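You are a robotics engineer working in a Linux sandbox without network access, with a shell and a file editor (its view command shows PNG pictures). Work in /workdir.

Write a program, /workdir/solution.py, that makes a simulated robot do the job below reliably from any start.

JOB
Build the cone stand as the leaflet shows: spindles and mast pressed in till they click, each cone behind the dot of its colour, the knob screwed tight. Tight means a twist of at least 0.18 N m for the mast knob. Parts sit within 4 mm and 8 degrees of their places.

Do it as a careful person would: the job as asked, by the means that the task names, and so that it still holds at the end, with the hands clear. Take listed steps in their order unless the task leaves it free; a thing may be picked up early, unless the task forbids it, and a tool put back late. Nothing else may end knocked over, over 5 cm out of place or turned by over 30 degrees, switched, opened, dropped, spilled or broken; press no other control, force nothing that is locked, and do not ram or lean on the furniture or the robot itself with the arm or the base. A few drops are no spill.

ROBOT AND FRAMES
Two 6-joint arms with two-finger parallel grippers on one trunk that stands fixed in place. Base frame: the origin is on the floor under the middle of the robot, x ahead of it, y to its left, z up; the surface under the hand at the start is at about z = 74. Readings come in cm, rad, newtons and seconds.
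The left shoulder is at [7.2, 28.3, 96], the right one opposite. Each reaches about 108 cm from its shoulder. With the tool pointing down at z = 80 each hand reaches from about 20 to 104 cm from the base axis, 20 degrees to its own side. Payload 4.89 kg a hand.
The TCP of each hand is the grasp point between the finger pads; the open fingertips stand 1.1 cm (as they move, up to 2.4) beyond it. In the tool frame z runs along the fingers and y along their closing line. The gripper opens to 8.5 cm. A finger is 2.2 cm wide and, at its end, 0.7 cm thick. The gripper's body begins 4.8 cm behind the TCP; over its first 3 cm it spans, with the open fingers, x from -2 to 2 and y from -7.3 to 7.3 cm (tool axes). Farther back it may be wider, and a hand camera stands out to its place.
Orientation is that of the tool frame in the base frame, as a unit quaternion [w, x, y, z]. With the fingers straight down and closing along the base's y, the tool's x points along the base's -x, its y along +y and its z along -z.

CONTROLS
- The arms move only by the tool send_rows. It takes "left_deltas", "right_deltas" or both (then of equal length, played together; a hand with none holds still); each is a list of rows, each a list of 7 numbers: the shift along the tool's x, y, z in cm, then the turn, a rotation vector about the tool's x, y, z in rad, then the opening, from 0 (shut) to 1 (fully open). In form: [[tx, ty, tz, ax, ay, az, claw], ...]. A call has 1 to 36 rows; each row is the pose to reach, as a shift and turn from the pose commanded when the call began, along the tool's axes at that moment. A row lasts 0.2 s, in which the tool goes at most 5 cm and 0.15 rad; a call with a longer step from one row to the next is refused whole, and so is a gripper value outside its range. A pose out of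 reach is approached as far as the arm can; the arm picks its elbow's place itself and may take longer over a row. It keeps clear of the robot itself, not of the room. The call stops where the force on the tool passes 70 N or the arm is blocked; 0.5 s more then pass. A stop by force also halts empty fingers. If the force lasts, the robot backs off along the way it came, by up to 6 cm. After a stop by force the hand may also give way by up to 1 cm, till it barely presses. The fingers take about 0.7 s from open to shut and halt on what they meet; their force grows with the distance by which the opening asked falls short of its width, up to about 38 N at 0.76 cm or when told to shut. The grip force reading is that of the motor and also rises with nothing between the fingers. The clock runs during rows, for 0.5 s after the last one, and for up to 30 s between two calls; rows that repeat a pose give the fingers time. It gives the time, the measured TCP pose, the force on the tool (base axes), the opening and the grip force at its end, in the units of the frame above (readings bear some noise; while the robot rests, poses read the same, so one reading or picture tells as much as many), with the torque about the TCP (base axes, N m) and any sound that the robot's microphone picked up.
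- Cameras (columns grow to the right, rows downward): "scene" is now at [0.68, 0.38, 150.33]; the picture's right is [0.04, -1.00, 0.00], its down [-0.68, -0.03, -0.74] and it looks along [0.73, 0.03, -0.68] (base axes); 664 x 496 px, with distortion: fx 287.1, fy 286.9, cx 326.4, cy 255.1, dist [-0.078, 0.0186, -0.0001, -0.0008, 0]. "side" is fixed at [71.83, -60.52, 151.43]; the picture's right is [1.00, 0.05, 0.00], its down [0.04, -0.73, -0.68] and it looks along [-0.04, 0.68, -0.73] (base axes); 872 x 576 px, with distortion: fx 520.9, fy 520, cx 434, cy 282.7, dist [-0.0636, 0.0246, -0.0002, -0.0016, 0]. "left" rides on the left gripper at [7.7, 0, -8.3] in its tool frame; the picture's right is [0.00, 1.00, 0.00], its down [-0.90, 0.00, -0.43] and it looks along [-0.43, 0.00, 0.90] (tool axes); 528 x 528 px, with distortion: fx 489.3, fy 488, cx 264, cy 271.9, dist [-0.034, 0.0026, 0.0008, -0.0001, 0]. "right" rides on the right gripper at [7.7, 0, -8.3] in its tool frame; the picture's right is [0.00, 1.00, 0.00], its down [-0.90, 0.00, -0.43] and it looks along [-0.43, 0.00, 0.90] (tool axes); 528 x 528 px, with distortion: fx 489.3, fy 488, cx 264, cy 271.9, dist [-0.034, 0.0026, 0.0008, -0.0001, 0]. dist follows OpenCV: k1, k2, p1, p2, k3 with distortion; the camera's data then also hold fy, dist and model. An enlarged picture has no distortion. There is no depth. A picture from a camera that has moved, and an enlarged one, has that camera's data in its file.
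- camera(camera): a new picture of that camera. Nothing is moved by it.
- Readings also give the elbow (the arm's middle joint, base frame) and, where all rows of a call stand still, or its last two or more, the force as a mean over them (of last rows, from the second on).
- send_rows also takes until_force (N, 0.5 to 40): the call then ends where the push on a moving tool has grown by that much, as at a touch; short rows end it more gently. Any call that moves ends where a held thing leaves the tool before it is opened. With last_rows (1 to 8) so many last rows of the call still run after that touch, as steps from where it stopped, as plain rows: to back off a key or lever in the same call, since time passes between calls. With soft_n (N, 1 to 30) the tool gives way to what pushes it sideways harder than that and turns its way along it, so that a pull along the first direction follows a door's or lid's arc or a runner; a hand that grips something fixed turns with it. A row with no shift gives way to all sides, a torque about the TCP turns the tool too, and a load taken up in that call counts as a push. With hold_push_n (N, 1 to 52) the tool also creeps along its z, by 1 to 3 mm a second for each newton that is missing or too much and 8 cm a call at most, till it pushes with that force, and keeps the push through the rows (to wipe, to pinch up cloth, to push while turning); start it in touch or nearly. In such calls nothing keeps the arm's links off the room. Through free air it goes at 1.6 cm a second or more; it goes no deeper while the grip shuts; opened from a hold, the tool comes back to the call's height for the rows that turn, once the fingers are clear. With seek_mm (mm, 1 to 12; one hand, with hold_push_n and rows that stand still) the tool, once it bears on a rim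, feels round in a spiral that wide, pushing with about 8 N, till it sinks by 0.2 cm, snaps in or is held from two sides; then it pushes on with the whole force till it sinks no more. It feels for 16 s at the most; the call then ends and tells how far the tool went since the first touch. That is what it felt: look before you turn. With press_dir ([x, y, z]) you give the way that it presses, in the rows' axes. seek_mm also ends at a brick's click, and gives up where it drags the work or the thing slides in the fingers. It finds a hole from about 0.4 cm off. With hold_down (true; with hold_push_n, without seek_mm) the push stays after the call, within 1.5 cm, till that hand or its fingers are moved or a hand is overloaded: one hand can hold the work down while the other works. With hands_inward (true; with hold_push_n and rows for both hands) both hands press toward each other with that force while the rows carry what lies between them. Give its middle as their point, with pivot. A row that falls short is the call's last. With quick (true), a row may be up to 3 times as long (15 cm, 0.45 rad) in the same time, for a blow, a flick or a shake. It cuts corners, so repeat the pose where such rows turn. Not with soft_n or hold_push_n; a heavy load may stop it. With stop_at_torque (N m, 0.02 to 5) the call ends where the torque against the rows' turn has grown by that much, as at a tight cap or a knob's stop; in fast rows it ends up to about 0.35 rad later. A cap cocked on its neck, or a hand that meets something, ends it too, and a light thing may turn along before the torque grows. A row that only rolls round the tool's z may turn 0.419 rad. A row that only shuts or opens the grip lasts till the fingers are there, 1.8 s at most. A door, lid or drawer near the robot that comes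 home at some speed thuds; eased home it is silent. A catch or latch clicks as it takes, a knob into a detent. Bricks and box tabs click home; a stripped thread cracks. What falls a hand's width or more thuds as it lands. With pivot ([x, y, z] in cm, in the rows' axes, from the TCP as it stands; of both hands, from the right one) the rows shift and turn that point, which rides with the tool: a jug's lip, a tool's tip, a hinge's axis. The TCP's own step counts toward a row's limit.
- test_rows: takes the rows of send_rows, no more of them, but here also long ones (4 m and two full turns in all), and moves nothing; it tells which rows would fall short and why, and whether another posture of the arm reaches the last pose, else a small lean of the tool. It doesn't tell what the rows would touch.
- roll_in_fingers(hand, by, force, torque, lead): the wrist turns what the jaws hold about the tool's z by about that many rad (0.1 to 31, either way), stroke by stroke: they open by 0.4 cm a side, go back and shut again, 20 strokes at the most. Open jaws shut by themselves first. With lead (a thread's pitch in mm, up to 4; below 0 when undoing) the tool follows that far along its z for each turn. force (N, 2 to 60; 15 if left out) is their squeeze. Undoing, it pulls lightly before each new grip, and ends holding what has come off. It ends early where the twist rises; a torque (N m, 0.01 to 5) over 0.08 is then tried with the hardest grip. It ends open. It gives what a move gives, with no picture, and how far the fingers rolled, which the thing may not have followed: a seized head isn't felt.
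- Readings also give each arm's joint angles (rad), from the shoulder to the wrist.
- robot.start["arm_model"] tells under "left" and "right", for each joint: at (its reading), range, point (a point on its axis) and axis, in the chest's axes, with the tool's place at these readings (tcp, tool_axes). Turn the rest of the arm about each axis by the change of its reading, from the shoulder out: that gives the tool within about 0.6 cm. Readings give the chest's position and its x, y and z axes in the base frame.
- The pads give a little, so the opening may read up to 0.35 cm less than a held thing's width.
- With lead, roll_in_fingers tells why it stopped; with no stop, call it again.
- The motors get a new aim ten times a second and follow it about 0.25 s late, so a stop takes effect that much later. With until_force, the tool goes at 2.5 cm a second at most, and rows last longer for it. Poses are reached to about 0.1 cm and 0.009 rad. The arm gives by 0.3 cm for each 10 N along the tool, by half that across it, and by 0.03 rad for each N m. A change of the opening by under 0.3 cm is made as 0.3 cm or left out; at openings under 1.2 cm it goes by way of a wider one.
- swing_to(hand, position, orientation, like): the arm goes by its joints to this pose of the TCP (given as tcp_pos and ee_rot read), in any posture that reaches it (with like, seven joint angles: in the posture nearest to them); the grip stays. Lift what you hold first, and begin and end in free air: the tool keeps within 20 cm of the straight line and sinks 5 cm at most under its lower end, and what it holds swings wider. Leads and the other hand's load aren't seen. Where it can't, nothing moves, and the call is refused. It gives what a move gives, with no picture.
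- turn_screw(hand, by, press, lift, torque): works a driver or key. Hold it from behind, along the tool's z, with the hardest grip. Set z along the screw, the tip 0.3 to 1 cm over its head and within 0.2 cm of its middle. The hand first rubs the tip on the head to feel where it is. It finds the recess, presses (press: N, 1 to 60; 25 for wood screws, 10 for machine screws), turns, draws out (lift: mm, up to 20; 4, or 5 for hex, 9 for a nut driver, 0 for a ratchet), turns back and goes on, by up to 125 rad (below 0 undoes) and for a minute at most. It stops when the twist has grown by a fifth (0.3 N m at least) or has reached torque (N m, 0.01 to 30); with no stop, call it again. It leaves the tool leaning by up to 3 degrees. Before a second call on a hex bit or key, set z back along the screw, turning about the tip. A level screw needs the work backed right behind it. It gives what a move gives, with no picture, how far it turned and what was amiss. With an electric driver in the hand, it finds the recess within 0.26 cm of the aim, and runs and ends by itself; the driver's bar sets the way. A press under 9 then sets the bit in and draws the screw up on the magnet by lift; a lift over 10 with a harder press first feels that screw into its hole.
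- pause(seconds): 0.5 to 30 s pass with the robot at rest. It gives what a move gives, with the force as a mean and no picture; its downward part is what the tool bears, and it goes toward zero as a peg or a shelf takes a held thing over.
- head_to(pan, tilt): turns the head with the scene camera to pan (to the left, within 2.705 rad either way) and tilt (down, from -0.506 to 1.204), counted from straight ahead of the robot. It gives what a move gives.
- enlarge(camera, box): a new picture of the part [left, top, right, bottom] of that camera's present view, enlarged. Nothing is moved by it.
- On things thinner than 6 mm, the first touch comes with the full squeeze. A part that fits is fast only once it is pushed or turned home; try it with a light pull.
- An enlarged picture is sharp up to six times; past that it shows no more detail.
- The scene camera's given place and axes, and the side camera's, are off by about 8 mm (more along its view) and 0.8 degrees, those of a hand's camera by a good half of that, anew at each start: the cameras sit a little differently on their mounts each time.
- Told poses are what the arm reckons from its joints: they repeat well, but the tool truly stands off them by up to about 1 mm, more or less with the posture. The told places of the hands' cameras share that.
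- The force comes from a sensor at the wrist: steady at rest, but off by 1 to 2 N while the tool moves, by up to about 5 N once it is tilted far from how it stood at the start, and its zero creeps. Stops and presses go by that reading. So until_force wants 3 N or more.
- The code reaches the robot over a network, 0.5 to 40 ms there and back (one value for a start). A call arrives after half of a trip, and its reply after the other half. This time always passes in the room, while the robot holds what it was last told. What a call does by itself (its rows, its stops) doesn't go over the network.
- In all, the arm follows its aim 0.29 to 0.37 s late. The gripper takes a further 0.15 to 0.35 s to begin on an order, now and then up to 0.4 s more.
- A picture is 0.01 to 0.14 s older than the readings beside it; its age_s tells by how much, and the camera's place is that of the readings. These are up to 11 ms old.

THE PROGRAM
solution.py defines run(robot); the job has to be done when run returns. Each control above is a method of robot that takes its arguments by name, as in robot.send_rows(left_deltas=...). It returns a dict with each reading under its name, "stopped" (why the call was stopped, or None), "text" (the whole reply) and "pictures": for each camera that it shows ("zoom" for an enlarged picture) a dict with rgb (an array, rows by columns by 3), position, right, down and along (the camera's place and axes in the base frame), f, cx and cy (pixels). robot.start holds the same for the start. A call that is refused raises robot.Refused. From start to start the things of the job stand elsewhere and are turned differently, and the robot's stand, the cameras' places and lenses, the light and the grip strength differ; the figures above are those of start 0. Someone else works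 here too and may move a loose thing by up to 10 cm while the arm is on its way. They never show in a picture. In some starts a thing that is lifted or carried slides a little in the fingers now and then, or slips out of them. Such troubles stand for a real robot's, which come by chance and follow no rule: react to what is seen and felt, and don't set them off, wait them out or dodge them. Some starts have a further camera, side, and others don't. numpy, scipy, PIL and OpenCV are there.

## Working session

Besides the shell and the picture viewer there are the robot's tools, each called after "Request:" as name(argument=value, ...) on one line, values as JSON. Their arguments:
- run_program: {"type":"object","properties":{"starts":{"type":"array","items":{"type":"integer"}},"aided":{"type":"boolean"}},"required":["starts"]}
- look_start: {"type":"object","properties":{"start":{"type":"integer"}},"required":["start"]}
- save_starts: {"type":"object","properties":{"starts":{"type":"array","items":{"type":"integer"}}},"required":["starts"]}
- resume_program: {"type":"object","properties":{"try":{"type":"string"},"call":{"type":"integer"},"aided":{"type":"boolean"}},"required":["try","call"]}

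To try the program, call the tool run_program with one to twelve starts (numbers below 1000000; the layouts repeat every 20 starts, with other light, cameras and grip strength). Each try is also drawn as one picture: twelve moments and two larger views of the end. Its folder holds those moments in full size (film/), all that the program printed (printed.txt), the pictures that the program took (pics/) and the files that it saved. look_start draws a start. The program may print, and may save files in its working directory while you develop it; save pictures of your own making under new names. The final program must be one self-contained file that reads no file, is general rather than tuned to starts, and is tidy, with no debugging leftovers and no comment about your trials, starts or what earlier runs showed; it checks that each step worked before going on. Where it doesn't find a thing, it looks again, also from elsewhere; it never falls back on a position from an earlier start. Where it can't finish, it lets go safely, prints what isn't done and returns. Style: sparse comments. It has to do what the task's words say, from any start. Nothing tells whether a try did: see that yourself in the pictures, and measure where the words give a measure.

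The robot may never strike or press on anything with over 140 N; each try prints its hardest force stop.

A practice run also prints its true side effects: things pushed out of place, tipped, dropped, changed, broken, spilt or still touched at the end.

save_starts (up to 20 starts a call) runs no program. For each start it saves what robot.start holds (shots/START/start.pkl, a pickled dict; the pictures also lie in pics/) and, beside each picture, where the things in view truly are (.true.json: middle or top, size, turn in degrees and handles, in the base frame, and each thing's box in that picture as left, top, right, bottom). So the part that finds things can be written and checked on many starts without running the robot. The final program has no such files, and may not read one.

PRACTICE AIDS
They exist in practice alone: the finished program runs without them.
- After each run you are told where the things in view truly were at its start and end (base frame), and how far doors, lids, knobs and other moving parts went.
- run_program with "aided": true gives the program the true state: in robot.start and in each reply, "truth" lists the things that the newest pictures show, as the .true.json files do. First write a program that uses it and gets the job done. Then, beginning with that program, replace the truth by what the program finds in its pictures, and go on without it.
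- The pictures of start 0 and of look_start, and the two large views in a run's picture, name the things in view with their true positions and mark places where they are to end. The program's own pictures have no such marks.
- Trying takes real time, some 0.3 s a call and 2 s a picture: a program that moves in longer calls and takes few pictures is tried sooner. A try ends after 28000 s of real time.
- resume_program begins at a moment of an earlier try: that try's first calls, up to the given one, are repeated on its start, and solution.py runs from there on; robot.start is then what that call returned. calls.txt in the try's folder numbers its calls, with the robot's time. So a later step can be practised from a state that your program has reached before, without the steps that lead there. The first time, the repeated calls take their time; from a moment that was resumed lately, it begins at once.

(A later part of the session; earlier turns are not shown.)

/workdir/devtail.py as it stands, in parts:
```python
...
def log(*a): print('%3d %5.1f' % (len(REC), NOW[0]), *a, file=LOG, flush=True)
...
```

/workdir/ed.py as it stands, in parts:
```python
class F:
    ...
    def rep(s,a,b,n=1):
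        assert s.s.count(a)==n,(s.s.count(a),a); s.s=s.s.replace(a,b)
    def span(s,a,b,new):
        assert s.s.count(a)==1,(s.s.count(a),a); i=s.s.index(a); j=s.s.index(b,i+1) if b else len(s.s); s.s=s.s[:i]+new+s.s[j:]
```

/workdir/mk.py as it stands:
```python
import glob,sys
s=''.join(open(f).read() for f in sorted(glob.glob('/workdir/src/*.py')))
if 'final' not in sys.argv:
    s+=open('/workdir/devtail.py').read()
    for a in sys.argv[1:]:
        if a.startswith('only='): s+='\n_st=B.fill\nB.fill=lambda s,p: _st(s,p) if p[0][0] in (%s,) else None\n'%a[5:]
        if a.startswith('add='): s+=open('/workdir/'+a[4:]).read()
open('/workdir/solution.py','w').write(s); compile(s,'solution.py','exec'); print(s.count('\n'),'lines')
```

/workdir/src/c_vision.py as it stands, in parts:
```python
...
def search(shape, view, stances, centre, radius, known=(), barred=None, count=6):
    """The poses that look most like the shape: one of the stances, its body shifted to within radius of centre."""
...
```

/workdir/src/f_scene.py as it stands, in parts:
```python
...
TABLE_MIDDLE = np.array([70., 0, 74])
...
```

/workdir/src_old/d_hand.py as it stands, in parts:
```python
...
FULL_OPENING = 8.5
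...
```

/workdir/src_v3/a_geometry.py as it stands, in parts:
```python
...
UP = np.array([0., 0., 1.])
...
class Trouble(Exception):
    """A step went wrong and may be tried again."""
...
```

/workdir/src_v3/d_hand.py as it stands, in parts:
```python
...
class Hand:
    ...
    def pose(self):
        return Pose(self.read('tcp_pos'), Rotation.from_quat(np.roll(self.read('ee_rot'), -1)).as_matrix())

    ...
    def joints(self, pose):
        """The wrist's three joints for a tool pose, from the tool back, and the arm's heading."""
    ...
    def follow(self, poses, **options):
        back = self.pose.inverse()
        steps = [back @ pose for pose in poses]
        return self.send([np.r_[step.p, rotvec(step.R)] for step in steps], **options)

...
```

```bash
cd /workdir; ls runs/023_start17/film; ./lg 023_start17 'find |plan spindle|check_hold' 220 | head -30
```

```text
00_0s.png
01_39s.png
02_68s.png
03_113s.png
04_164s.png
05_206s.png
06_298s.png
07_371s.png
08_515s.png
09_711s.png
10_793s.png
11_885s.png
 38 67.9 find ('red cone', ['[ 72.72 -23.6 74.79] ax[ 0. 0 1.] yaw-0 ERR[0.02 0. 0.04] tilt0 yaw-90.0'])
 38 67.9 find ('yellow cone', ['[ 81.55 -23.52 74.81] ax[ 0. 0 1.] yaw0 ERR[0.05 0.07 0.06] tilt0 yaw-90.0'])
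 38 67.9 find ('blue cone', ['[ 62.44 -23.7 74.9 ] ax[ 0. 0 1.] yaw0 ERR[-0.06 -0.1 0.15] tilt0 yaw-94.0'])
 38 67.9 find ('mast', ['[ 82.71 -30.85 74.88] ax[ 0. 0 1.] yaw0 ERR[0.02 0.05 0.13] tilt0 yaw-90.0'])
 38 67.9 find ('felt pad', ['[82.38 16.54 76.55] ax[0. 0. 1.] yaw-0 ERR[-0.02 0.04 0.05] tilt0 yaw-88.0', '[73.87 16.26 76.53] ax[0. 0. 1.] yaw-0 ERR[-0.03 -0.04 0.03] tilt0 yaw-88.0', '[65.35 15.96 76.51] ax[0. 0. 1.] y
 38 67.9 find ('spindle', ['[65.06 29.77 74.37] ax[0. 0. 1.] yaw-0 ERR[ 0.06 -0.03 -0.13] tilt0 yaw-88.0', '[82.06 30.32 74.4 ] ax[0. 0. 1.] yaw-0 ERR[ 0.06 0.02 -0.1 ] tilt0 yaw-88.0', '[73.59 30.02 74.35] ax[ 0. 0 1.] 
 38 67.9 find ('cone holder', ['[73.63 24.22 75.82] ax[0. 0. 1.] yaw0 ERR[-0.08 -0.08 0.17] tilt0 yaw-88.0', '[90.4 23.64 74.13] ax[0 0 1.] yaw0 ERR[-0.1 0.04 0.18] tilt0 yaw146.0', '[63.08 0.61 74.05] ax[0 0. 1.] yaw0 E
 38 67.9 find ('thread guide', ['[ 72.79 -36.93 74.89] ax[0 0. 1.] yaw-90 ERR[ 0.1 -0.06 0.09] tilt0 yaw0.0'])
 38 67.9 find ('knob', ['[ 63.74 -33.01 74.88] ax[0. 0. 1.] yaw0 ERR[ 0.04 -0.11 0.08] tilt0 yaw-90.0'])
 38 67.9 plan spindle left z6.7 tilt0.00 w1.2/2.9 [73.59 30.02 82.46] ax[0 0. -1.] yaw-180
 51 102.9 check_hold hold [0 -0.02 8.07] ax[0 0 -1.] yaw180 tight0.55 sunk0.58 any0.65 ERR[ 0.07 -0.02 -0.05] tilt0 yaw-108.0
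 59 116.1 plan spindle left z6.7 tilt0.00 w1.2/2.9 [65.06 29.77 82.48] ax[0 0 -1.] yaw180
 69 133.2 check_hold hold [ 0.02 -0.03 8.13] ax[ 0. 0 -1.] yaw180 tight0.42 sunk0.44 any0.46 ERR[ 0. -0.02 -0.07] tilt0 yaw-107.0
 77 146.6 plan spindle left z6.7 tilt0.00 w1.2/2.9 [82.06 30.32 82.51] ax[0 0 -1.] yaw180
 88 165.9 check_hold hold [-0.7 -0.07 9.34] ax[ 0.1 0. -1. ] yaw180 tight0.39 sunk0.47 any0.46 ERR[ 0.23 -0.3 -1.33] tilt0 yaw-123.0
 97 181.0 check_hold hold [-0.68 -0.11 9.35] ax[ 0.1 0.01 -1. ] yaw180 tight0.35 sunk0.42 any0.42 ERR[ 0.01 -0.11 -0.14] tilt0 yaw-123.0
107 198.5 check_hold hold [-0.64 -0.13 9.38] ax[ 0.1 0.01 -1. ] yaw180 tight0.39 sunk0.39 any0.38 ERR[ 0.12 -0.17 -1.41] tilt8 yaw-122.0
133 248.3 find ('spindle', ['None'])
133 248.3 find ('spindle', ['[ 72.69 -10. 76.31] ax[ 0.76 -0.65 -0.01] yaw-131 ERR[ 0.11 -0.06 0.08] tilt90 yaw-130.0'])
133 248.3 plan spindle right z6.7 tilt1.26 w1.2/2.9 [ 78.05 -14.73 77.59] ax[-0.19 0.26 -0.95] yaw141
145 284.4 check_hold hold [ 6.08 -0.12 4.21] ax[-0.95 0. -0.31] yaw-180 tight0.44 sunk0.44 any0.45 ERR[-0.05 -0.09 0.09] tilt1 yaw-126.0
174 339.9 check_hold hold [-0.01 -0.03 1.58] ax[0 0. -1.] yaw-180 tight0.41 sunk0.43 any0.53 ERR[ 0.02 -0.1 -0.07] tilt0 yaw-138.0
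193 372.8 check_hold hold [-0.07 -0.04 1.6 ] ax[0 0 -1.] yaw180 tight0.49 sunk0.50 any0.51 ERR[ 0.02 -0.06 0.01] tilt0 yaw-49.0
211 405.4 check_hold hold [-0.01 -0.05 1.54] ax[ 0. 0. -1.] yaw180 tight0.48 sunk0.49 any0.54 ERR[-0.09 -0.03 0.01] tilt0 yaw-153.0
227 433.9 check_hold hold [-0.01 -0.04 3.05] ax[0 0. -1.] yaw-180 tight0.79 sunk0.80 any0.80 ERR[-0.1 -0.03 -0.02] tilt0 yaw108.0
244 463.1 check_hold hold [-0.04 -0.04 2.95] ax[0 0 -1.] yaw180 tight0.68 sunk0.68 any0.69 ERR[-0.01 -0.09 0.04] tilt0 yaw-107.0
263 494.9 find ('cone holder', ['[96.54 20.87 73.99] ax[0. 0. 1.] yaw-0 ERR[-0.06 -0.03 0.04] tilt0 yaw144.0'])
273 516.6 check_hold hold [ 0.6 -0.03 2.99] ax[-0.43 0 -0.9 ] yaw180 tight0.73 sunk0.73 any0.77 ERR[-0.09 0.01 0.01] tilt1 yaw154.0
291 553.8 check_hold hold [ 0. -0.09 7.67] ax[ 0. 0. -1.] yaw180 tight0.51 sunk0.50 any0.50 ERR[-0.03 -0.15 0.21] tilt0 yaw-64.0
307 583.5 check_hold hold [ 0.03 -0.06 7.79] ax[0 0 -1.] yaw180 tight0.52 sunk0.53 any0.53 ERR[-0.01 -0.13 0.22] tilt1 yaw-5.0
```

View /workdir/runs/023_start17/film.png

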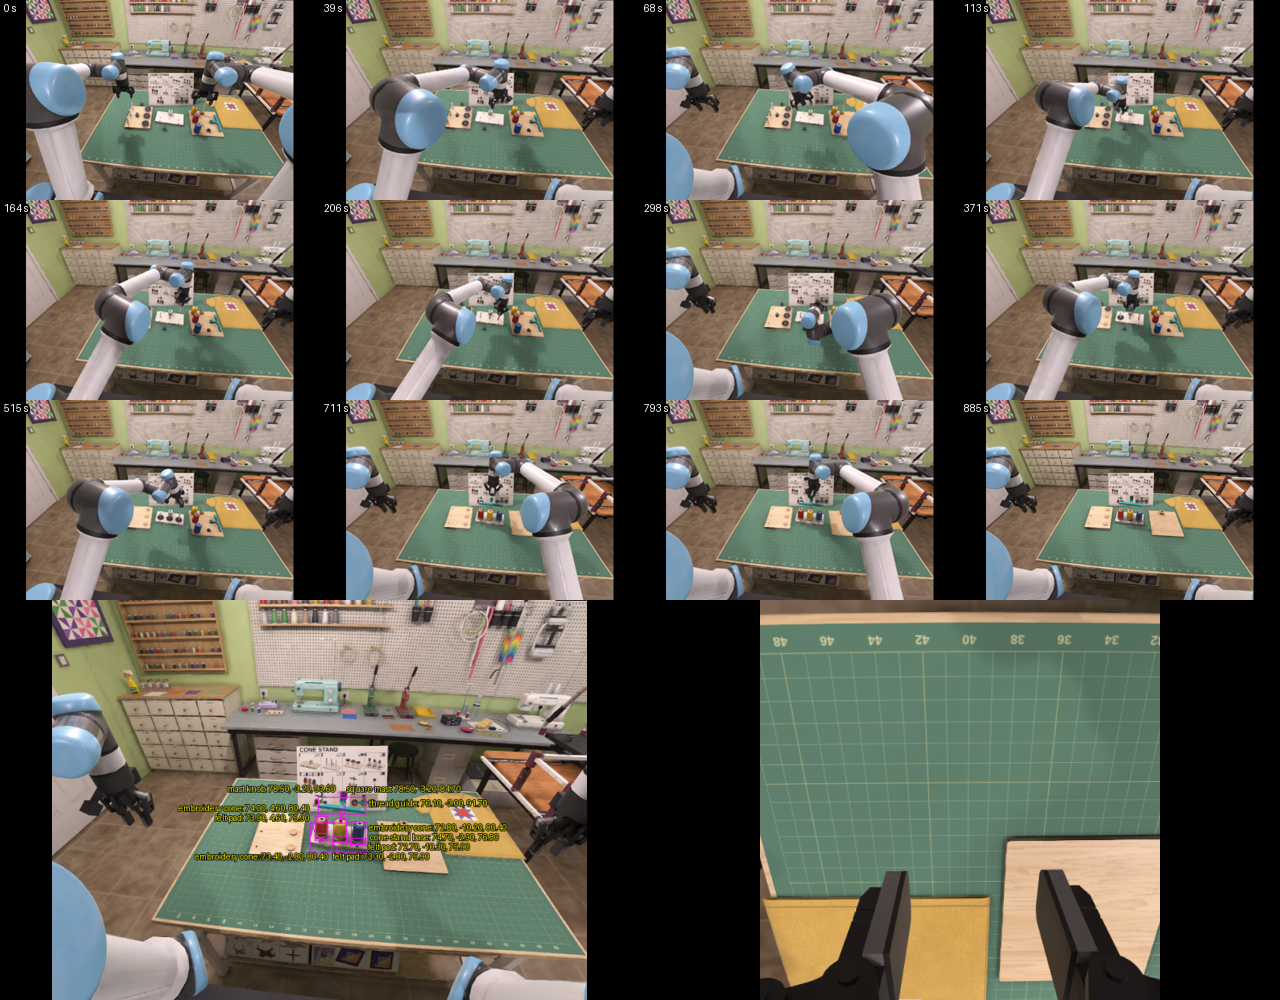

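```bash
cd /workdir; grep -h -o "blocked[^;]*" runs/*/log.txt | sort | uniq -c; cat ed.py; python3 - <<'E'
from ed import F
with F('a') as f:
    f.rep("DOWN = np.diag([-1., 1., -1.])\n","DOWN = np.diag([-1., 1., -1.])\nTABLE_MIDDLE = np.array([70., 0, 74])\n")
with F('f') as f:
    f.rep("TABLE_MIDDLE = np.array([70., 0, 74])\n","")
with F('d') as f:
    f.rep('''    def roll(self, pose):
''','''    def headroom(self, pose):
        """How far the tool can sink before the wrist or the forearm comes near the table."""
        return min(joint[2] for joint in self.joints(pose)[:3]) - TABLE_MIDDLE[2] - 9.5

    def roll(self, pose):
''')
    f.span('''    def send(self, steps''','''    def follow(self''','''    def play(self, steps, openings, **options):
        rows = np.c_[np.array(steps, float), np.broadcast_to(openings, len(steps)) / FULL_OPENING]
        try:
            self.reply = self.robot.send_rows(**{f'{self.side}_deltas': rows.tolist()}, **options)
        except self.robot.Refused as refusal:
            raise Trouble(f'a move was refused: {refusal}') from refusal

    def send(self, steps, openings=None, **options):
        """Plays steps, each a shift and a rotation vector in the tool's axes. Tells whether the call was stopped."""
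        self.play(steps, self.opening if openings is None else openings, **options)
        for text in self.reply['text'].splitlines():
            if text.startswith('heard'):
                self.sounds += re.findall('snap|click|pop|crack', text)
        if re.search('leant on|something outside', self.reply['text']):
            self.play([np.r_[2.5 * UP @ self.pose.R, 0, 0, 0]] * 2, self.opening)
            raise Trouble(f'the {self.side} arm touched something')
        return self.reply['stopped'] is not None

''')
    f.rep("drop = pose.p[2] - z\n","drop = min(pose.p[2] - z, self.headroom(pose))\n")
    f.rep("for openings in np.linspace(start, opening, 8)[[*range(1, 8), 7, 7]], np.full(2, opening):","for openings in np.linspace(start, opening, 8)[[*range(1, 8), 7, 7]], [opening] * 2:")
with F('e') as f:
    f.rep("if lean > 1.3 or abs(tool.R[2, 1]) > 0.3:","if lean > 1.3 or abs(tool.R[2, 1]) > 0.3 or hand.headroom(tool) < 2:")
E
sed -n '/def play/,/def follow/p' src/d_hand.py; cat t_drop.py; cat t_plan.py; grep -h "leant on\|leaned" runs/*/log.txt | cut -c1-250 | head
```

```text
      1 blocked (forearm on something outside)
class F:
    def __init__(s,name):
        import glob; s.p=glob.glob('/workdir/src/%s*'%name)[0] if len(name)==1 else '/workdir/'+name; s.s=open(s.p).read()
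    def __enter__(s): return s
    def __exit__(s,t,*a):
        if t is None: open(s.p,'w').write(s.s)
    def rep(s,a,b,n=1):
        assert s.s.count(a)==n,(s.s.count(a),a); s.s=s.s.replace(a,b)
    def span(s,a,b,new):
        assert s.s.count(a)==1,(s.s.count(a),a); i=s.s.index(a); j=s.s.index(b,i+1) if b else len(s.s); s.s=s.s[:i]+new+s.s[j:]
    def play(self, steps, openings, **options):
        rows = np.c_[np.array(steps, float), np.broadcast_to(openings, len(steps)) / FULL_OPENING]
        try:
            self.reply = self.robot.send_rows(**{f'{self.side}_deltas': rows.tolist()}, **options)
        except self.robot.Refused as refusal:
            raise Trouble(f'a move was refused: {refusal}') from refusal

    def send(self, steps, openings=None, **options):
        """Plays steps, each a shift and a rotation vector in the tool's axes. Tells whether the call was stopped."""
        self.play(steps, self.opening if openings is None else openings, **options)
        for text in self.reply['text'].splitlines():
            if text.startswith('heard'):
                self.sounds += re.findall('snap|click|pop|crack', text)
        if re.search('leant on|something outside', self.reply['text']):
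            self.play([np.r_[2.5 * UP @ self.pose.R, 0, 0, 0]] * 2, self.opening)
            raise Trouble(f'the {self.side} arm touched something')
        return self.reply['stopped'] is not None

    def follow(self, poses, **options):
from t_plan import *
import collections
rng=np.random.default_rng(int(sys.argv[1])); C=collections.defaultdict(collections.Counter); bad=[]
for s in map(int,sys.argv[2:]):
    b,sc,T=scene13(s)
    for kind,seat in STEPS:
        part=min(sc.loose(kind),key=lambda p:norm(p.middle-sc.base.place(seat.p))); home=part.middle; to=sc.base.place(seat.p)
        H=sc.table.heights()
        for sh,po in sc.bodies([part])+sc.stands:
            sk=po.place(sh.skin); np.maximum.at(H,cells(sk),sk[:,2])
        H=cv2.morphologyEx(H,cv2.MORPH_CLOSE,disc(.25))
        def rest(pose):
            h=H[cells(pose.place(kind.shape.skin))]; return h.min() if np.ptp(h)<.05 and h.min()<75.8 else None
        for n in range(2 if kind not in (MAST,GUIDE,KNOB) else 4):
            for _ in range(2000):
                xy=home+(to-home)*rng.random()+rng.normal(size=3)*6; tilt=rng.choice([0] if kind is PAD else [kind.rests[0]] if kind in (SPINDLE,MAST) else [0,0,kind.rests[1]] if kind is GUIDE else [0,kind.rests[0],kind.rests[0],kind.rests[0]]+[kind.rests[1]]*(kind in (KNOB,HOLDER)))
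                pose=Pose(xy*FLAT,spin(rng.random()*6.28))@kind.resting(tilt)
                if (z:=rest(pose)) is not None: break
            else: continue
            wall=n%2 and 1<tilt<2 and kind is not MAST
            if wall:
                d=pose.R[:,1]*rng.choice([-.1,.1])
                for _ in range(100):
                    if rest(pose.shifted(d))!=z: break
                    pose=pose.shifted(d)
            part.pose=pose.raised(z); t=time.time(); tag,pl=plan(b,part,seat); C[kind.name.split()[-1]+('W' if wall else '')][tag]+=1
            if pl is None:
                room=''
                for o in sorted(sc.loose(),key=lambda o:norm((o.middle-part.middle)*FLAT))[1:4]:
                    old,o.pose=o.pose,None
                    if b.ways_to_take(part): room=room or o.kind.name
                    o.pose=old
                print(s,kind.name,tag,'wall' if wall else '','tilt%.1f'%tilt,'mid',part.middle.round(1),'base',sc.base.local(part.middle).round(1),'freed by:',room,flush=True)
            if time.time()-t>10: print('slow',kind.name,tag,round(time.time()-t))
        part.seat=seat; sc.set_base(sc.base)
for k,c in C.items(): print(k,dict(c))
from dev import *
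class Rb: pass
def scene13(s, find=False):
    start,H,V=load13(s); T=truths(start['truth']); Rb.start=start; b=Builder(Rb); sc=b.scene; sc.set_base(T[0][2])
    views=[v for v in V if v.tag=='survey']; close=[v for v in V if v.tag=='cal']
    def fake(kind,*a):
        for p,po in zip([p for p in sc.parts if p.kind is kind],[(po,tt) for _,sh,po,tt in T if sh is kind.shape]):
            po,tt=po; p.pose=po if tt['tilt']<20 else Pose(np.r_[tt['centre'][:2],74])@kind.resting(kind.rests[0])
    if not find: sc.find=fake
    sc.take_stock(views,close); sc.note_supports()
    if find: print(s,' | '.join('%s %s'%(kind.name[:6],' '.join('-' if p.pose is None else '%.1f'%min(norm((p.middle-tt['centre'])[:2]) for _,sh,po,tt in T if sh is kind.shape) for p in sc.parts if p.kind is kind)) for kind in KIT),len(sc.stands))
    for kind in KIT:
        if sc.missing(kind): fake(kind)
    return b,sc,T
STEPS=[]
for kinds,z in ([SPINDLE]*3,.4),([PAD]*3,PLATE),([HOLDER]*3,2.2),(list(CONES.values()),2.2): STEPS+=[(k,Pose((*h,z))) for k,h in zip(kinds,HOLES)]
STEPS+=[(k,Pose((*SOCKET,PLATE+z),spin(-np.pi/2))) for k,z in ((MAST,0),(GUIDE,15),(KNOB,17.2))]
def plan(b,part,seat):
    sc=b.scene; kind=part.kind; ways=b.ways_to_take(part); goals=[sc.base@seat@a for a in kind.alike]
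    way=best_way(ways if part.upright or kind.clicks else [],kind,goals,sc.relief([part,*sc.seated_on(goals[0])]),kind is KNOB)
    if way: return 'direct',way
    relief=sc.relief([part])
    for goals in sc.resting_places(kind) if ways else ():
        if way:=best_way(ways,kind,goals,relief): return ('stand' if goals[0].axis[2]>.9 else 'lay'),way
    return ('noway' if ways else 'blocked'),None
if __name__=='__main__':
  for s in map(int,sys.argv[1:]):
    t=time.time(); b,sc,T=scene13(s,True); out=['%.0fs'%(time.time()-t)]; t=time.time()
    for kind,seat in STEPS:
        part=min(sc.loose(kind),key=lambda p:norm(p.middle-sc.base.place(seat.p))); tag,pl=plan(b,part,seat)
        if pl:
            h,g,tu=pl; tool=part.pose@tu@g.pose; cst,lift=rate(h,kind,part.pose,g,tool,sc.relief_round(part))
            out.append('%s%s%s y%.0f t%.2f%s c%.1f%s'%(kind.name[:2],'' if tag=='direct' else '*'+tag,h.side[0].upper(),np.degrees(np.arctan2(-tool.R[0,1],tool.R[1,1])),angle_between(g.pose.axis,-UP),'N'*int(g.opening-g.width<1.5),cst,' l%.1f'%lift if lift else ''))
        else: out.append(kind.name+' '+tag)
        part.seat=seat; sc.set_base(sc.base)
        if not ways_to_take(b.hands,part,kind.pushes(),sc.relief_round(part)): out.append('NOPUSH')
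    print('   ',' | '.join(out),'%.0fs'%(time.time()-t),flush=True)
148 290.4   mv r 4 [0.3 0.  0.1 0.  0.  0.  0. ] until_force=5 -> [70.54 -9.62 82.21] F [ 3.2 -1.2  1.3] Tz 0.08 w 1.16 the right forearm leant on something, up to 26 N
149 291.6   mv r 8 [0. 0. 0. 0. 0. 0. 0.] hold_push_n=16 -> [70.62 -9.58 82.43] F [ 1.3 -1.1  0.9] Tz -0.03 w 1.16 the right forearm leant on something, up to 147 N hardest press of base, trunk or arm so far: 146 N stops so far: 1 stopped in row 4 (r
150 293.4   mv r 5 [0. 0. 0. 0. 0. 0. 0.] hold_push_n=3.5 -> [70.74 -9.59 83.13] F [ 3.5 -1.3  1.1] Tz 0.03 w 1.16 the right forearm leant on something, up to 35 N hardest press of base, trunk or arm so far: 146 N stops so far: 1
```

```bash
cd /workdir; nproc; timeout 500 python3 t_plan.py 0 2>&1 | tail -5; python3 mk.py; cat > chk <<'E'
#!/bin/bash
for d in "$@"; do echo "== $d: $(tail -1 $d/log.txt)"; grep -h '!!\|leant on' $d/log.txt | cut -c1-150; grep -c DONE $d/log.txt; grep -h tighten $d/log.txt | tail -2; done
E
chmod +x chk
```

```text
2
0 red co 0.1 | yellow 0.2 | blue c 0.1 | mast 0.1 | felt p 0.1 0.1 0.1 | spindl 0.0 0.0 0.1 | cone h 0.0 0.1 0.0 | thread 0.2 | knob 0.1 4
    9s | spL y15 t0.00 c0.8 | spL y15 t0.00 c0.7 | spL y-0 t0.00 c0.9 | feL y0 t0.00 c2.7 | feL y0 t0.00N c2.6 | feL y0 t0.00 c2.8 | coL y0 t0.30 c2.6 | coL y-0 t0.00 c0.8 | coL y0 t0.00 c1.0 | reL y-30 t0.15 c1.7 | yeR y-30 t0.00 c1.4 | blR y15 t0.00 c0.7 | maR y1 t0.15 c1.6 | thR y92 t0.15 c1.8 | knL y-30 t0.00 c1.2 6s
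1758 lines
```

Request:
run_program(starts=[15,17,19,1], aided=true)

```text
start 15: the program ran to its end; ended at 649 s after 362 calls; force stops 0; side effects: none; picture: runs/024_start15/film.png
truly, at the start (base frame, cm): cone stand base middle [67.7, 7.0, 76.8], turned -60.0 degrees; felt pad middle [60.5, 26.5, 76.8], turned -90.0 degrees; cone holder middle [84.4, 41.5, 75.5], turned 78.0 degrees; felt pad middle [69.0, 26.5, 76.8], turned -90.0 degrees; cone holder middle [69.0, 34.5, 77.2], turned -90.0 degrees; felt pad middle [77.5, 26.5, 76.8], turned -90.0 degrees; cone holder middle [52.7, 30.0, 75.5], turned 20.0 degrees; embroidery cone middle [69.1, -12.3, 79.0], turned -87.0 degrees; embroidery cone middle [76.8, -12.9, 79.0], turned 165.0 degrees; embroidery cone middle [60.3, -12.7, 79.0], turned -87.0 degrees; thread guide middle [69.8, -27.9, 75.9], turned 3.0 degrees; spindle middle [60.5, 40.3, 78.6], turned -90.0 degrees; spindle middle [69.0, 40.3, 78.6], turned -90.0 degrees; spindle middle [77.5, 40.3, 78.6], turned -90.0 degrees; square mast middle [79.4, -19.1, 83.8], turned -87.0 degrees; mast knob middle [60.6, -22.0, 75.6], turned -87.0 degrees
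truly, at the end (base frame, cm): cone stand base middle [67.7, 7.0, 76.8], turned -60.0 degrees; felt pad middle [62.8, 12.8, 75.9], turned -120.0 degrees; cone holder middle [70.2, -0.2, 77.7], turned 47.0 degrees; felt pad middle [66.6, 6.2, 75.9], turned -90.0 degrees; cone holder middle [66.5, 6.3, 77.7], turned -90.0 degrees; felt pad middle [70.3, -0.2, 75.9], turned -135.0 degrees; cone holder middle [62.9, 12.8, 77.7], turned -9.0 degrees; embroidery cone middle [62.8, 12.8, 80.4], turned -102.0 degrees; embroidery cone middle [66.5, 6.2, 80.4], turned 60.0 degrees; embroidery cone middle [70.2, -0.3, 80.4], turned -133.0 degrees; thread guide middle [69.0, 7.7, 91.7], turned -61.0 degrees; spindle middle [62.8, 12.8, 78.5], turned -120.0 degrees; spindle middle [66.5, 6.3, 78.5], turned -121.0 degrees; spindle middle [70.2, -0.2, 78.5], turned -136.0 degrees; square mast middle [71.0, 8.8, 84.7], turned -61.0 degrees; mast knob middle [71.0, 8.8, 93.6], turned 63.0 degrees

start 17: the program ran to its end; ended at 722 s after 373 calls; force stops 0; side effects: none; picture: runs/024_start17/film.png
truly, at the start (base frame, cm): cone stand base middle [74.6, -3.0, 76.8], turned -95.0 degrees; felt pad middle [65.5, 16.0, 76.8], turned -88.0 degrees; cone holder middle [90.5, 23.6, 75.5], turned 146.0 degrees; felt pad middle [73.9, 16.3, 76.8], turned -88.0 degrees; cone holder middle [73.7, 24.3, 77.2], turned -88.0 degrees; felt pad middle [82.4, 16.5, 76.8], turned -88.0 degrees; cone holder middle [63.1, 0.7, 75.5], turned 124.0 degrees; embroidery cone middle [72.7, -23.6, 79.0], turned -90.0 degrees; embroidery cone middle [81.5, -23.6, 79.0], turned -90.0 degrees; embroidery cone middle [62.5, -23.6, 79.0], turned -94.0 degrees; thread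 guide middle [72.7, -39.3, 75.9], turned 0.0 degrees; spindle middle [65.0, 29.8, 78.6], turned -88.0 degrees; spindle middle [73.5, 30.1, 78.6], turned -88.0 degrees; spindle middle [82.0, 30.3, 78.6], turned -88.0 degrees; square mast middle [82.7, -30.9, 83.8], turned -90.0 degrees; mast knob middle [63.7, -32.9, 75.6], turned -90.0 degrees
truly, at the end (base frame, cm): cone stand base middle [74.6, -3.0, 76.8], turned -95.0 degrees; felt pad middle [73.3, -2.9, 75.9], turned -109.0 degrees; cone holder middle [72.6, -10.4, 77.7], turned 82.0 degrees; felt pad middle [73.9, 4.6, 75.9], turned -140.0 degrees; cone holder middle [73.2, -2.9, 77.7], turned -108.0 degrees; felt pad middle [72.6, -10.4, 75.9], turned -154.0 degrees; cone holder middle [73.9, 4.6, 77.7], turned 108.0 degrees; embroidery cone middle [74.0, 4.6, 80.4], turned -64.0 degrees; embroidery cone middle [73.2, -2.9, 80.4], turned -4.0 degrees; embroidery cone middle [72.5, -10.3, 80.4], turned -38.0 degrees; thread guide middle [76.0, -3.1, 91.7], turned -96.0 degrees; spindle middle [73.2, -2.9, 78.5], turned -92.0 degrees; spindle middle [73.9, 4.6, 78.5], turned -108.0 degrees; spindle middle [72.6, -10.3, 78.5], turned -123.0 degrees; square mast middle [78.4, -3.3, 84.7], turned -95.0 degrees; mast knob middle [78.4, -3.3, 93.6], turned 56.0 degrees

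start 19: the program ran to its end; ended at 679 s after 368 calls; force stops 0; side effects: none; picture: runs/024_start19/film.png
truly, at the start (base frame, cm): cone stand base middle [76.4, -0.7, 76.8], turned -86.0 degrees; felt pad middle [68.6, 19.4, 76.8], turned -84.0 degrees; cone holder middle [64.7, -0.2, 75.5], turned -180.0 degrees; felt pad middle [77.0, 20.3, 76.8], turned -84.0 degrees; cone holder middle [76.2, 28.2, 77.2], turned -84.0 degrees; felt pad middle [85.5, 21.1, 76.8], turned -84.0 degrees; cone holder middle [69.4, 28.8, 77.2], turned 27.0 degrees; embroidery cone middle [79.0, -18.2, 79.0], turned -90.0 degrees; embroidery cone middle [88.7, -17.8, 79.0], turned -173.0 degrees; embroidery cone middle [70.2, -18.2, 79.0], turned -90.0 degrees; thread guide middle [79.0, -33.9, 75.9], turned 0.0 degrees; spindle middle [67.2, 33.1, 78.6], turned -84.0 degrees; spindle middle [75.6, 34.0, 78.6], turned -84.0 degrees; spindle middle [84.1, 34.9, 78.6], turned -84.0 degrees; square mast middle [89.0, -25.5, 83.8], turned -90.0 degrees; mast knob middle [70.0, -27.5, 75.6], turned -90.0 degrees
truly, at the end (base frame, cm): cone stand base middle [76.4, -0.7, 76.8], turned -86.0 degrees; felt pad middle [75.0, -0.8, 75.9], turned -98.0 degrees; cone holder middle [74.5, 6.7, 77.7], turned 152.0 degrees; felt pad middle [74.5, 6.7, 75.9], turned -139.0 degrees; cone holder middle [75.0, -0.8, 77.7], turned -51.0 degrees; felt pad middle [75.5, -8.2, 75.9], turned -155.0 degrees; cone holder middle [75.6, -8.2, 77.7], turned -18.0 degrees; embroidery cone middle [74.6, 6.7, 80.4], turned -58.0 degrees; embroidery cone middle [75.0, -0.7, 80.4], turned -155.0 degrees; embroidery cone middle [75.5, -8.2, 80.4], turned -42.0 degrees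; thread guide middle [77.8, -0.6, 91.7], turned -87.0 degrees; spindle middle [75.0, -0.8, 78.5], turned -111.0 degrees; spindle middle [74.5, 6.7, 78.5], turned -125.0 degrees; spindle middle [75.5, -8.3, 78.5], turned -100.0 degrees; square mast middle [80.2, -0.4, 84.7], turned -86.0 degrees; mast knob middle [80.2, -0.4, 93.6], turned 53.0 degrees

start 1: the program ran to its end; ended at 674 s after 367 calls; force stops 0; side effects: none; picture: runs/024_start1/film.png
truly, at the start (base frame, cm): cone stand base middle [68.8, -3.4, 76.8], turned -95.0 degrees; felt pad middle [60.5, 15.3, 76.8], turned -90.0 degrees; cone holder middle [57.6, -4.5, 75.5], turned -85.0 degrees; felt pad middle [69.0, 15.3, 76.8], turned -90.0 degrees; cone holder middle [69.1, 23.3, 77.2], turned -90.0 degrees; felt pad middle [77.5, 15.2, 76.8], turned -90.0 degrees; cone holder middle [81.0, 37.3, 75.5], turned 43.0 degrees; embroidery cone middle [70.0, -23.1, 79.0], turned -94.0 degrees; embroidery cone middle [80.4, -24.2, 79.0], turned -126.0 degrees; embroidery cone middle [59.7, -21.6, 79.0], turned -20.0 degrees; thread guide middle [68.9, -38.7, 75.9], turned -4.0 degrees; spindle middle [60.6, 29.1, 78.6], turned -90.0 degrees; spindle middle [69.1, 29.1, 78.6], turned -90.0 degrees; spindle middle [77.6, 29.0, 78.6], turned -90.0 degrees; square mast middle [79.4, -31.0, 83.8], turned -94.0 degrees; mast knob middle [60.4, -31.7, 75.6], turned -94.0 degrees
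truly, at the end (base frame, cm): cone stand base middle [68.8, -3.4, 76.8], turned -95.0 degrees; felt pad middle [67.4, -3.3, 75.9], turned -110.0 degrees; cone holder middle [68.0, 4.2, 77.7], turned -30.0 degrees; felt pad middle [68.1, 4.2, 75.9], turned -140.0 degrees; cone holder middle [67.4, -3.3, 77.7], turned -111.0 degrees; felt pad middle [66.6, -10.8, 75.9], turned -155.0 degrees; cone holder middle [66.7, -10.8, 77.7], turned -72.0 degrees; embroidery cone middle [68.1, 4.2, 80.4], turned -55.0 degrees; embroidery cone middle [67.3, -3.3, 80.4], turned 169.0 degrees; embroidery cone middle [66.7, -10.7, 80.4], turned 34.0 degrees; thread guide middle [70.2, -3.5, 91.7], turned -97.0 degrees; spindle middle [67.4, -3.3, 78.5], turned -111.0 degrees; spindle middle [68.1, 4.2, 78.5], turned -111.0 degrees; spindle middle [66.7, -10.8, 78.5], turned -126.0 degrees; square mast middle [72.5, -3.8, 84.7], turned -96.0 degrees; mast knob middle [72.5, -3.8, 93.6], turned 54.0 degrees
```

```bash
cd /workdir; ./chk runs/024_*; cat runs/024_*/printed.txt; for s in 15 17 19 1; do echo == $s; ./lg 024_start$s 'check_hold|insert|push_home|sits False' 200; done
```

```text
== runs/024_start1: 367 673.7 real 1128 cpu 28
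15
363 665.7 tighten (np.float64(5.116), np.float64(0.255)) (0.1s)
== runs/024_start15: 362 648.9 real 1079 cpu 43
15
358 640.6 tighten (np.float64(5.175999999999999), np.float64(0.28500000000000003)) (0.1s)
== runs/024_start17: 373 721.5 real 1185 cpu 28
15
369 713.0 tighten (np.float64(5.18), np.float64(0.24)) (0.1s)
== runs/024_start19: 368 678.6 real 1149 cpu 38
15
364 670.0 tighten (np.float64(5.140000000000001), np.float64(0.24)) (0.1s)
== 15
 50 110.8 check_hold hold [0.02 0.05 8.15] ax[0 0.01 -1. ] yaw-180 0.51/0.48 n16 first0.49 best0.50 ERR[-0.13 0.08 0.09] tilt0 yaw-120.0
 54 118.8 insert True try0 left0.02 ['snap']
 69 140.5 check_hold hold [0.06 0.07 8.08] ax[0 0. -1.] yaw-180 0.48/0.40 n16 first0.44 best0.46 ERR[-0.13 0.05 0.03] tilt0 yaw-120.0
 73 148.4 insert True try0 left-0.05 ['snap']
 88 170.9 check_hold hold [-0.09 0.04 8.1 ] ax[ 0.01 0.01 -1. ] yaw180 0.39/0.35 n16 first0.37 best0.40 ERR[-0.13 0.07 0.04] tilt0 yaw-135.0
 93 180.1 insert True try0 left-0.05 ['snap']
109 203.5 check_hold hold [-0.06 0.08 1.57] ax[0 0 -1.] yaw180 0.36/0.27 n16 first0.31 best0.31 ERR[-0.12 0.08 0.14] tilt0 yaw-121.0
112 211.6 insert True try0 left0.55 []
128 234.5 check_hold hold [-0.05 0.09 1.5 ] ax[0 0 -1.] yaw180 0.48/0.39 n16 first0.44 best0.44 ERR[-0.21 0.08 0.11] tilt1 yaw-90.0
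131 242.4 insert True try0 left0.60 []
147 265.2 check_hold hold [0 0.08 1.52] ax[0 0. -1.] yaw-180 0.37/0.25 n16 first0.31 best0.32 ERR[-0.09 0.11 0.08] tilt0 yaw-135.0
150 273.1 insert True try0 left0.61 []
164 294.5 check_hold hold [0 0.07 3.04] ax[0 0 -1.] yaw180 0.76/0.67 n16 first0.71 best0.72 ERR[-0.13 0.11 0.11] tilt1 yaw-9.0
167 302.6 insert True try0 left-0.02 []
181 322.1 check_hold hold [-0.04 0.08 2.98] ax[ 0. 0.01 -1. ] yaw180 0.75/0.61 n16 first0.68 best0.68 ERR[-0.14 0.01 0.09] tilt0 yaw-90.0
184 330.2 insert True try0 left-0.00 []
198 352.3 check_hold hold [0.01 0.08 3.01] ax[0 0. -1.] yaw-180 0.81/0.71 n16 first0.76 best0.76 ERR[-0.16 0.03 0.11] tilt0 yaw47.0
201 360.8 insert True try0 left-0.00 []
216 387.4 check_hold hold [ 0.02 0 7.73] ax[0 0 -1.] yaw180 0.53/0.51 n16 first0.52 best0.56 ERR[-0.09 0.02 0.17] tilt1 yaw-103.0
219 395.4 insert True try0 left0.05 []
232 415.7 check_hold hold [ 0. -0.06 7.67] ax[-0.01 0. -1. ] yaw-180 0.48/0.46 n16 first0.47 best0.52 ERR[-0.06 0 0.12] tilt0 yaw60.0
236 424.9 insert True try0 left0.01 []
249 443.6 check_hold hold [ 0.02 -0.05 7.71] ax[-0.01 0. -1. ] yaw-180 0.52/0.50 n16 first0.51 best0.52 ERR[-0.07 0.02 0.14] tilt1 yaw-133.0
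252 451.5 insert True try0 left0.17 []
266 471.9 check_hold hold [ 0.1 0.03 15.08] ax[0 0 -1.] yaw-180 0.63/0.62 n16 first0.62 best0.63 ERR[-0.08 -0.05 0.11] tilt0 yaw-60.0
271 483.2 insert True try0 left0.12 ['snap']
285 505.1 check_hold hold [-0.02 -0.01 2.75] ax[0 -0.01 -1. ] yaw0 0.44/0.39 n16 first0.42 best0.45 ERR[ 0.03 -0.05 0.04] tilt0 yaw-61.0
288 512.0 insert True try0 left-0.07 []
302 536.1 check_hold hold [ 0. -0.02 2.91] ax[ 0. 0 -1.] yaw180 0.40/0.36 n16 first0.38 best0.45 ERR[ 0.03 -0.01 0.17] tilt0 yaw92.0
307 551.1 insert True try0 left0.65 []
== 17
 51 104.0 check_hold hold [ 0.03 -0.05 8.08] ax[0 0. -1.] yaw-180 0.54/0.46 n16 first0.50 best0.56 ERR[ 0.1 -0.03 -0.07] tilt0 yaw-109.0
 55 112.5 insert True try0 left-0.09 ['snap']
 70 135.5 check_hold hold [ 0.08 -0.02 8.09] ax[-0.01 0 -1. ] yaw180 0.33/0.29 n16 first0.31 best0.37 ERR[ 0.16 -0.08 -0.05] tilt2 yaw-108.0
 76 176.6 insert False try0 left0.76 []
 80 181.3 check_hold hold [ 1.41 -0.06 7.68] ax[-0.22 0. -0.98] yaw-180 0.48/0.38 n16 first0.09 best0.43 ERR[ 0.04 -0.11 -0.06] tilt12 yaw-93.0
 84 190.2 insert True try1 left-0.05 ['snap']
 99 213.8 check_hold hold [0.09 0.01 8.05] ax[-0.01 -0.01 -1. ] yaw180 0.44/0.34 n16 first0.39 best0.42 ERR[ 0.01 -0.06 -0.09] tilt0 yaw-123.0
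103 222.5 insert True try0 left-0.07 ['snap']
119 247.7 check_hold hold [-0.03 -0.03 1.47] ax[0 0. -1.] yaw180 0.48/0.31 n16 first0.39 best0.40 ERR[-0.05 -0.03 0.05] tilt0 yaw-139.0
123 256.6 insert True try0 left0.71 []
138 279.9 check_hold hold [ 0.04 -0.03 1.47] ax[0 0. -1.] yaw-180 0.40/0.26 n16 first0.33 best0.37 ERR[-0.01 -0.07 0.1 ] tilt0 yaw-109.0
141 288.2 insert True try0 left0.64 []
157 313.3 check_hold hold [-0.03 -0.03 1.54] ax[ 0. 0 -1.] yaw180 0.50/0.35 n16 first0.42 best0.43 ERR[-0.03 -0.01 0.06] tilt0 yaw-153.0
160 321.6 insert True try0 left0.66 []
173 341.3 check_hold hold [ 0.04 -0.03 3.05] ax[0 0 -1.] yaw180 0.78/0.74 n16 first0.76 best0.77 ERR[0. 0. 0.04] tilt0 yaw109.0
177 350.9 insert True try0 left-0.04 []
191 372.3 check_hold hold [ 0. -0.03 3.03] ax[0 0 -1.] yaw180 0.69/0.62 n16 first0.66 best0.66 ERR[-0.04 -0.02 0.06] tilt0 yaw-107.0
195 382.0 insert True try0 left-0.07 []
209 405.5 check_hold hold [-0.05 -0.03 3.05] ax[ 0.01 0 -1. ] yaw180 0.76/0.74 n16 first0.75 best0.76 ERR[-0.04 -0.06 0.12] tilt1 yaw82.0
212 414.2 insert True try0 left0.07 []
226 441.4 check_hold hold [ 0.1 -0.03 7.7 ] ax[ 0. 0 -1.] yaw-180 0.50/0.48 n16 first0.49 best0.49 ERR[ 0. -0.1 0.23] tilt1 yaw-64.0
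229 449.7 insert True try0 left0.21 []
242 470.7 check_hold hold [0.07 0.01 7.69] ax[-0.01 -0.01 -1. ] yaw180 0.53/0.44 n16 first0.48 best0.49 ERR[ 0.01 -0.13 0.25] tilt0 yaw-5.0
245 479.1 insert True try0 left0.09 []
257 498.1 check_hold hold [ 0. -0.03 7.7 ] ax[0 0 -1.] yaw-180 0.55/0.52 n16 first0.53 best0.54 ERR[ 0.01 -0.04 0.25] tilt0 yaw-38.0
261 507.8 insert True try0 left0.06 []
274 528.2 check_hold hold [ 0.09 -0.04 15.16] ax[0 0 -1.] yaw180 0.66/0.54 n16 first0.60 best0.60 ERR[ 0.07 -0.04 0.11] tilt0 yaw-95.0
280 541.7 insert True try0 left-0.07 ['snap']
294 565.9 check_hold hold [-0.01 -0.04 2.7 ] ax[-0.01 0. -1. ] yaw0 0.51/0.50 n16 first0.51 best0.56 ERR[ 0.06 -0.02 0.18] tilt0 yaw-95.0
297 573.2 insert True try0 left-0.03 []
311 599.4 check_hold hold [-0.06 -0.02 2.88] ax[ 0. 0 -1.] yaw-180 0.42/0.37 n16 first0.39 best0.43 ERR[-0.07 0.07 0.12] tilt0 yaw85.0
316 614.5 insert True try0 left0.41 []
== 19
 51 110.8 check_hold hold [0.03 0.11 8.17] ax[-0.01 0 -1. ] yaw180 0.40/0.29 n16 first0.35 best0.36 ERR[ 0.08 0.1 -0.02] tilt0 yaw-125.0
 55 119.1 insert True try0 left0.01 ['snap']
 69 140.1 check_hold hold [0.06 0.11 8.17] ax[ 0. 0. -1.] yaw-180 0.36/0.32 n16 first0.34 best0.37 ERR[0.06 0.08 0.05] tilt1 yaw-111.0
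 74 149.8 insert True try0 left0.01 ['snap']
 89 172.8 check_hold hold [0.88 0.06 8.16] ax[-0.12 0.01 -0.99] yaw-180 0.42/0.37 n16 first0.29 best0.39 ERR[-0.27 0.26 -0.07] tilt0 yaw-111.0
 94 196.7 insert True try0 left-0.18 ['snap']
110 222.7 check_hold hold [0.01 0.11 1.5 ] ax[ 0. 0 -1.] yaw-180 0.50/0.37 n16 first0.44 best0.44 ERR[ 0.13 -0.03 0.02] tilt0 yaw-139.0
113 230.7 insert True try0 left0.64 []
129 254.5 check_hold hold [0.01 0.12 1.54] ax[-0.01 0 -1. ] yaw180 0.46/0.34 n16 first0.40 best0.42 ERR[ 0.06 0.01 -0.01] tilt0 yaw-97.0
132 262.6 insert True try0 left0.54 []
148 286.3 check_hold hold [-0.01 0.12 1.57] ax[ 0. 0. -1.] yaw-180 0.50/0.40 n16 first0.45 best0.45 ERR[ 0.16 -0.07 -0.03] tilt0 yaw-155.0
151 294.2 insert True try0 left0.62 []
165 313.9 check_hold hold [-0.06 0.12 3.1 ] ax[0 0. -1.] yaw180 0.75/0.69 n16 first0.72 best0.74 ERR[0.12 0.06 0.09] tilt0 yaw152.0
168 322.2 insert True try0 left0.01 []
182 343.0 check_hold hold [-0.06 0.11 3.03] ax[0 0. -1.] yaw180 0.72/0.64 n16 first0.68 best0.68 ERR[-0.04 0.06 0.1 ] tilt0 yaw-50.0
185 350.8 insert True try0 left-0.01 []
199 372.2 check_hold hold [0.03 0.11 2.96] ax[0 0. -1.] yaw-180 0.74/0.69 n16 first0.71 best0.72 ERR[0.16 0.02 0.06] tilt0 yaw-18.0
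202 380.2 insert True try0 left0.07 []
217 408.1 check_hold hold [-0.02 0.13 7.8 ] ax[-0.01 0. -1. ] yaw180 0.55/0.52 n16 first0.53 best0.54 ERR[-0.16 0.15 0.17] tilt0 yaw-58.0
220 416.1 insert True try0 left0.16 []
233 435.2 check_hold hold [0.05 0.12 7.77] ax[-0.01 0.01 -1. ] yaw-180 0.49/0.44 n16 first0.46 best0.48 ERR[-0.19 0.18 0.2 ] tilt0 yaw-155.0
237 444.4 insert True try0 left0.11 []
251 464.1 check_hold hold [0.01 0.13 7.76] ax[-0.01 0. -1. ] yaw-180 0.56/0.53 n16 first0.54 best0.54 ERR[-0.21 0.21 0.19] tilt0 yaw-42.0
254 472.2 insert True try0 left0.07 []
268 492.9 check_hold hold [-0.05 0.03 15.08] ax[ 0.01 0.01 -1. ] yaw180 0.61/0.50 n16 first0.56 best0.57 ERR[-0.01 0.31 0.17] tilt1 yaw-87.0
274 505.5 insert True try0 left0.08 ['snap']
288 528.4 check_hold hold [0 0.15 2.7 ] ax[-0.01 0 -1. ] yaw0 0.50/0.47 n16 first0.49 best0.55 ERR[0.03 0.25 0.1 ] tilt0 yaw-86.0
291 535.5 insert True try0 left-0.06 []
306 561.3 check_hold hold [-0.02 0.14 2.94] ax[0 0 -1.] yaw180 0.44/0.41 n16 first0.43 best0.44 ERR[-0.06 -0.04 0.24] tilt0 yaw78.0
311 575.9 insert True try0 left0.58 []
== 1
 51 101.3 check_hold hold [0.05 0.01 8.06] ax[-0.01 0. -1. ] yaw180 0.50/0.46 n16 first0.48 best0.53 ERR[ 0.06 -0.02 -0.17] tilt0 yaw-111.0
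 55 109.6 insert True try0 left-0.11 ['snap']
 70 132.1 check_hold hold [0.01 0. 8.06] ax[0 0. -1.] yaw-180 0.39/0.36 n16 first0.38 best0.39 ERR[ 0.17 0.01 -0.14] tilt0 yaw-111.0
 76 143.0 insert True try0 left-0.15 ['snap']
 90 164.6 check_hold hold [0.08 0.01 8.14] ax[-0.01 0. -1. ] yaw-180 0.44/0.37 n16 first0.40 best0.41 ERR[ 0.05 0.04 -0.04] tilt0 yaw-126.0
 94 173.0 insert True try0 left-0.04 ['snap']
110 198.4 check_hold hold [0 0.03 1.6 ] ax[0 0 -1.] yaw-180 0.42/0.23 n16 first0.32 best0.35 ERR[ 0.03 -0.07 -0.09] tilt0 yaw-141.0
113 206.5 insert True try0 left0.62 []
128 229.0 check_hold hold [-0.02 0.03 1.56] ax[0 0. -1.] yaw-180 0.47/0.31 n16 first0.39 best0.41 ERR[ 0.06 -0.02 -0.04] tilt0 yaw-110.0
131 237.1 insert True try0 left0.61 []
146 259.6 check_hold hold [-0.02 0.03 1.52] ax[0 0. -1.] yaw-180 0.56/0.45 n16 first0.50 best0.51 ERR[ 0.04 -0.03 -0.02] tilt0 yaw-156.0
149 267.6 insert True try0 left0.73 []
164 296.8 check_hold hold [-0.04 -0.02 3.02] ax[0 0 -1.] yaw-180 0.80/0.72 n16 first0.76 best0.76 ERR[ 0.06 -0.01 0.17] tilt1 yaw-31.0
168 306.0 insert True try0 left0.09 []
182 332.1 check_hold hold [0. 0.03 3.03] ax[ 0. 0. -1.] yaw-180 0.72/0.63 n16 first0.68 best0.68 ERR[0 0 -0.02] tilt1 yaw-110.0
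185 340.2 insert True try0 left-0.02 []
199 364.7 check_hold hold [0.06 0.03 3.1 ] ax[0 0. -1.] yaw-180 0.83/0.81 n16 first0.82 best0.82 ERR[ 0.08 0.01 -0.03] tilt0 yaw-71.0
203 374.1 insert True try0 left0.00 []
217 400.0 check_hold hold [ 0.03 0 7.71] ax[0 0 -1.] yaw180 0.55/0.53 n16 first0.54 best0.54 ERR[-0.04 -0.08 0.15] tilt0 yaw-55.0
220 408.1 insert True try0 left0.17 []
233 428.3 check_hold hold [ 0.05 -0.02 7.7 ] ax[0 0. -1.] yaw-180 0.53/0.50 n16 first0.52 best0.52 ERR[ 0.02 -0.04 0.11] tilt0 yaw169.0
236 436.5 insert True try0 left0.13 []
249 455.8 check_hold hold [ 0.03 -0.02 7.7 ] ax[ 0. 0. -1.] yaw-180 0.57/0.55 n16 first0.56 best0.56 ERR[-0.08 -0.11 0.11] tilt0 yaw34.0
252 464.0 insert True try0 left0.01 []
266 486.1 check_hold hold [ 0.02 -0.04 14.99] ax[0 0. -1.] yaw180 0.65/0.64 n16 first0.65 best0.65 ERR[-0.03 -0.01 0.12] tilt0 yaw-96.0
271 497.7 insert True try0 left0.09 ['snap']
284 520.1 check_hold hold [-0.01 -0.01 2.8 ] ax[-0.01 0 -1. ] yaw0 0.50/0.45 n16 first0.48 best0.52 ERR[ 0.08 -0.05 0.08] tilt0 yaw-95.0
287 527.2 insert True try0 left-0.07 []
302 552.9 check_hold hold [-0.07 -0.02 2.94] ax[ 0. 0 -1.] yaw-180 0.49/0.46 n16 first0.48 best0.49 ERR[0. 0.01 0.16] tilt0 yaw81.0
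307 567.4 insert True try0 left0.62 []
```

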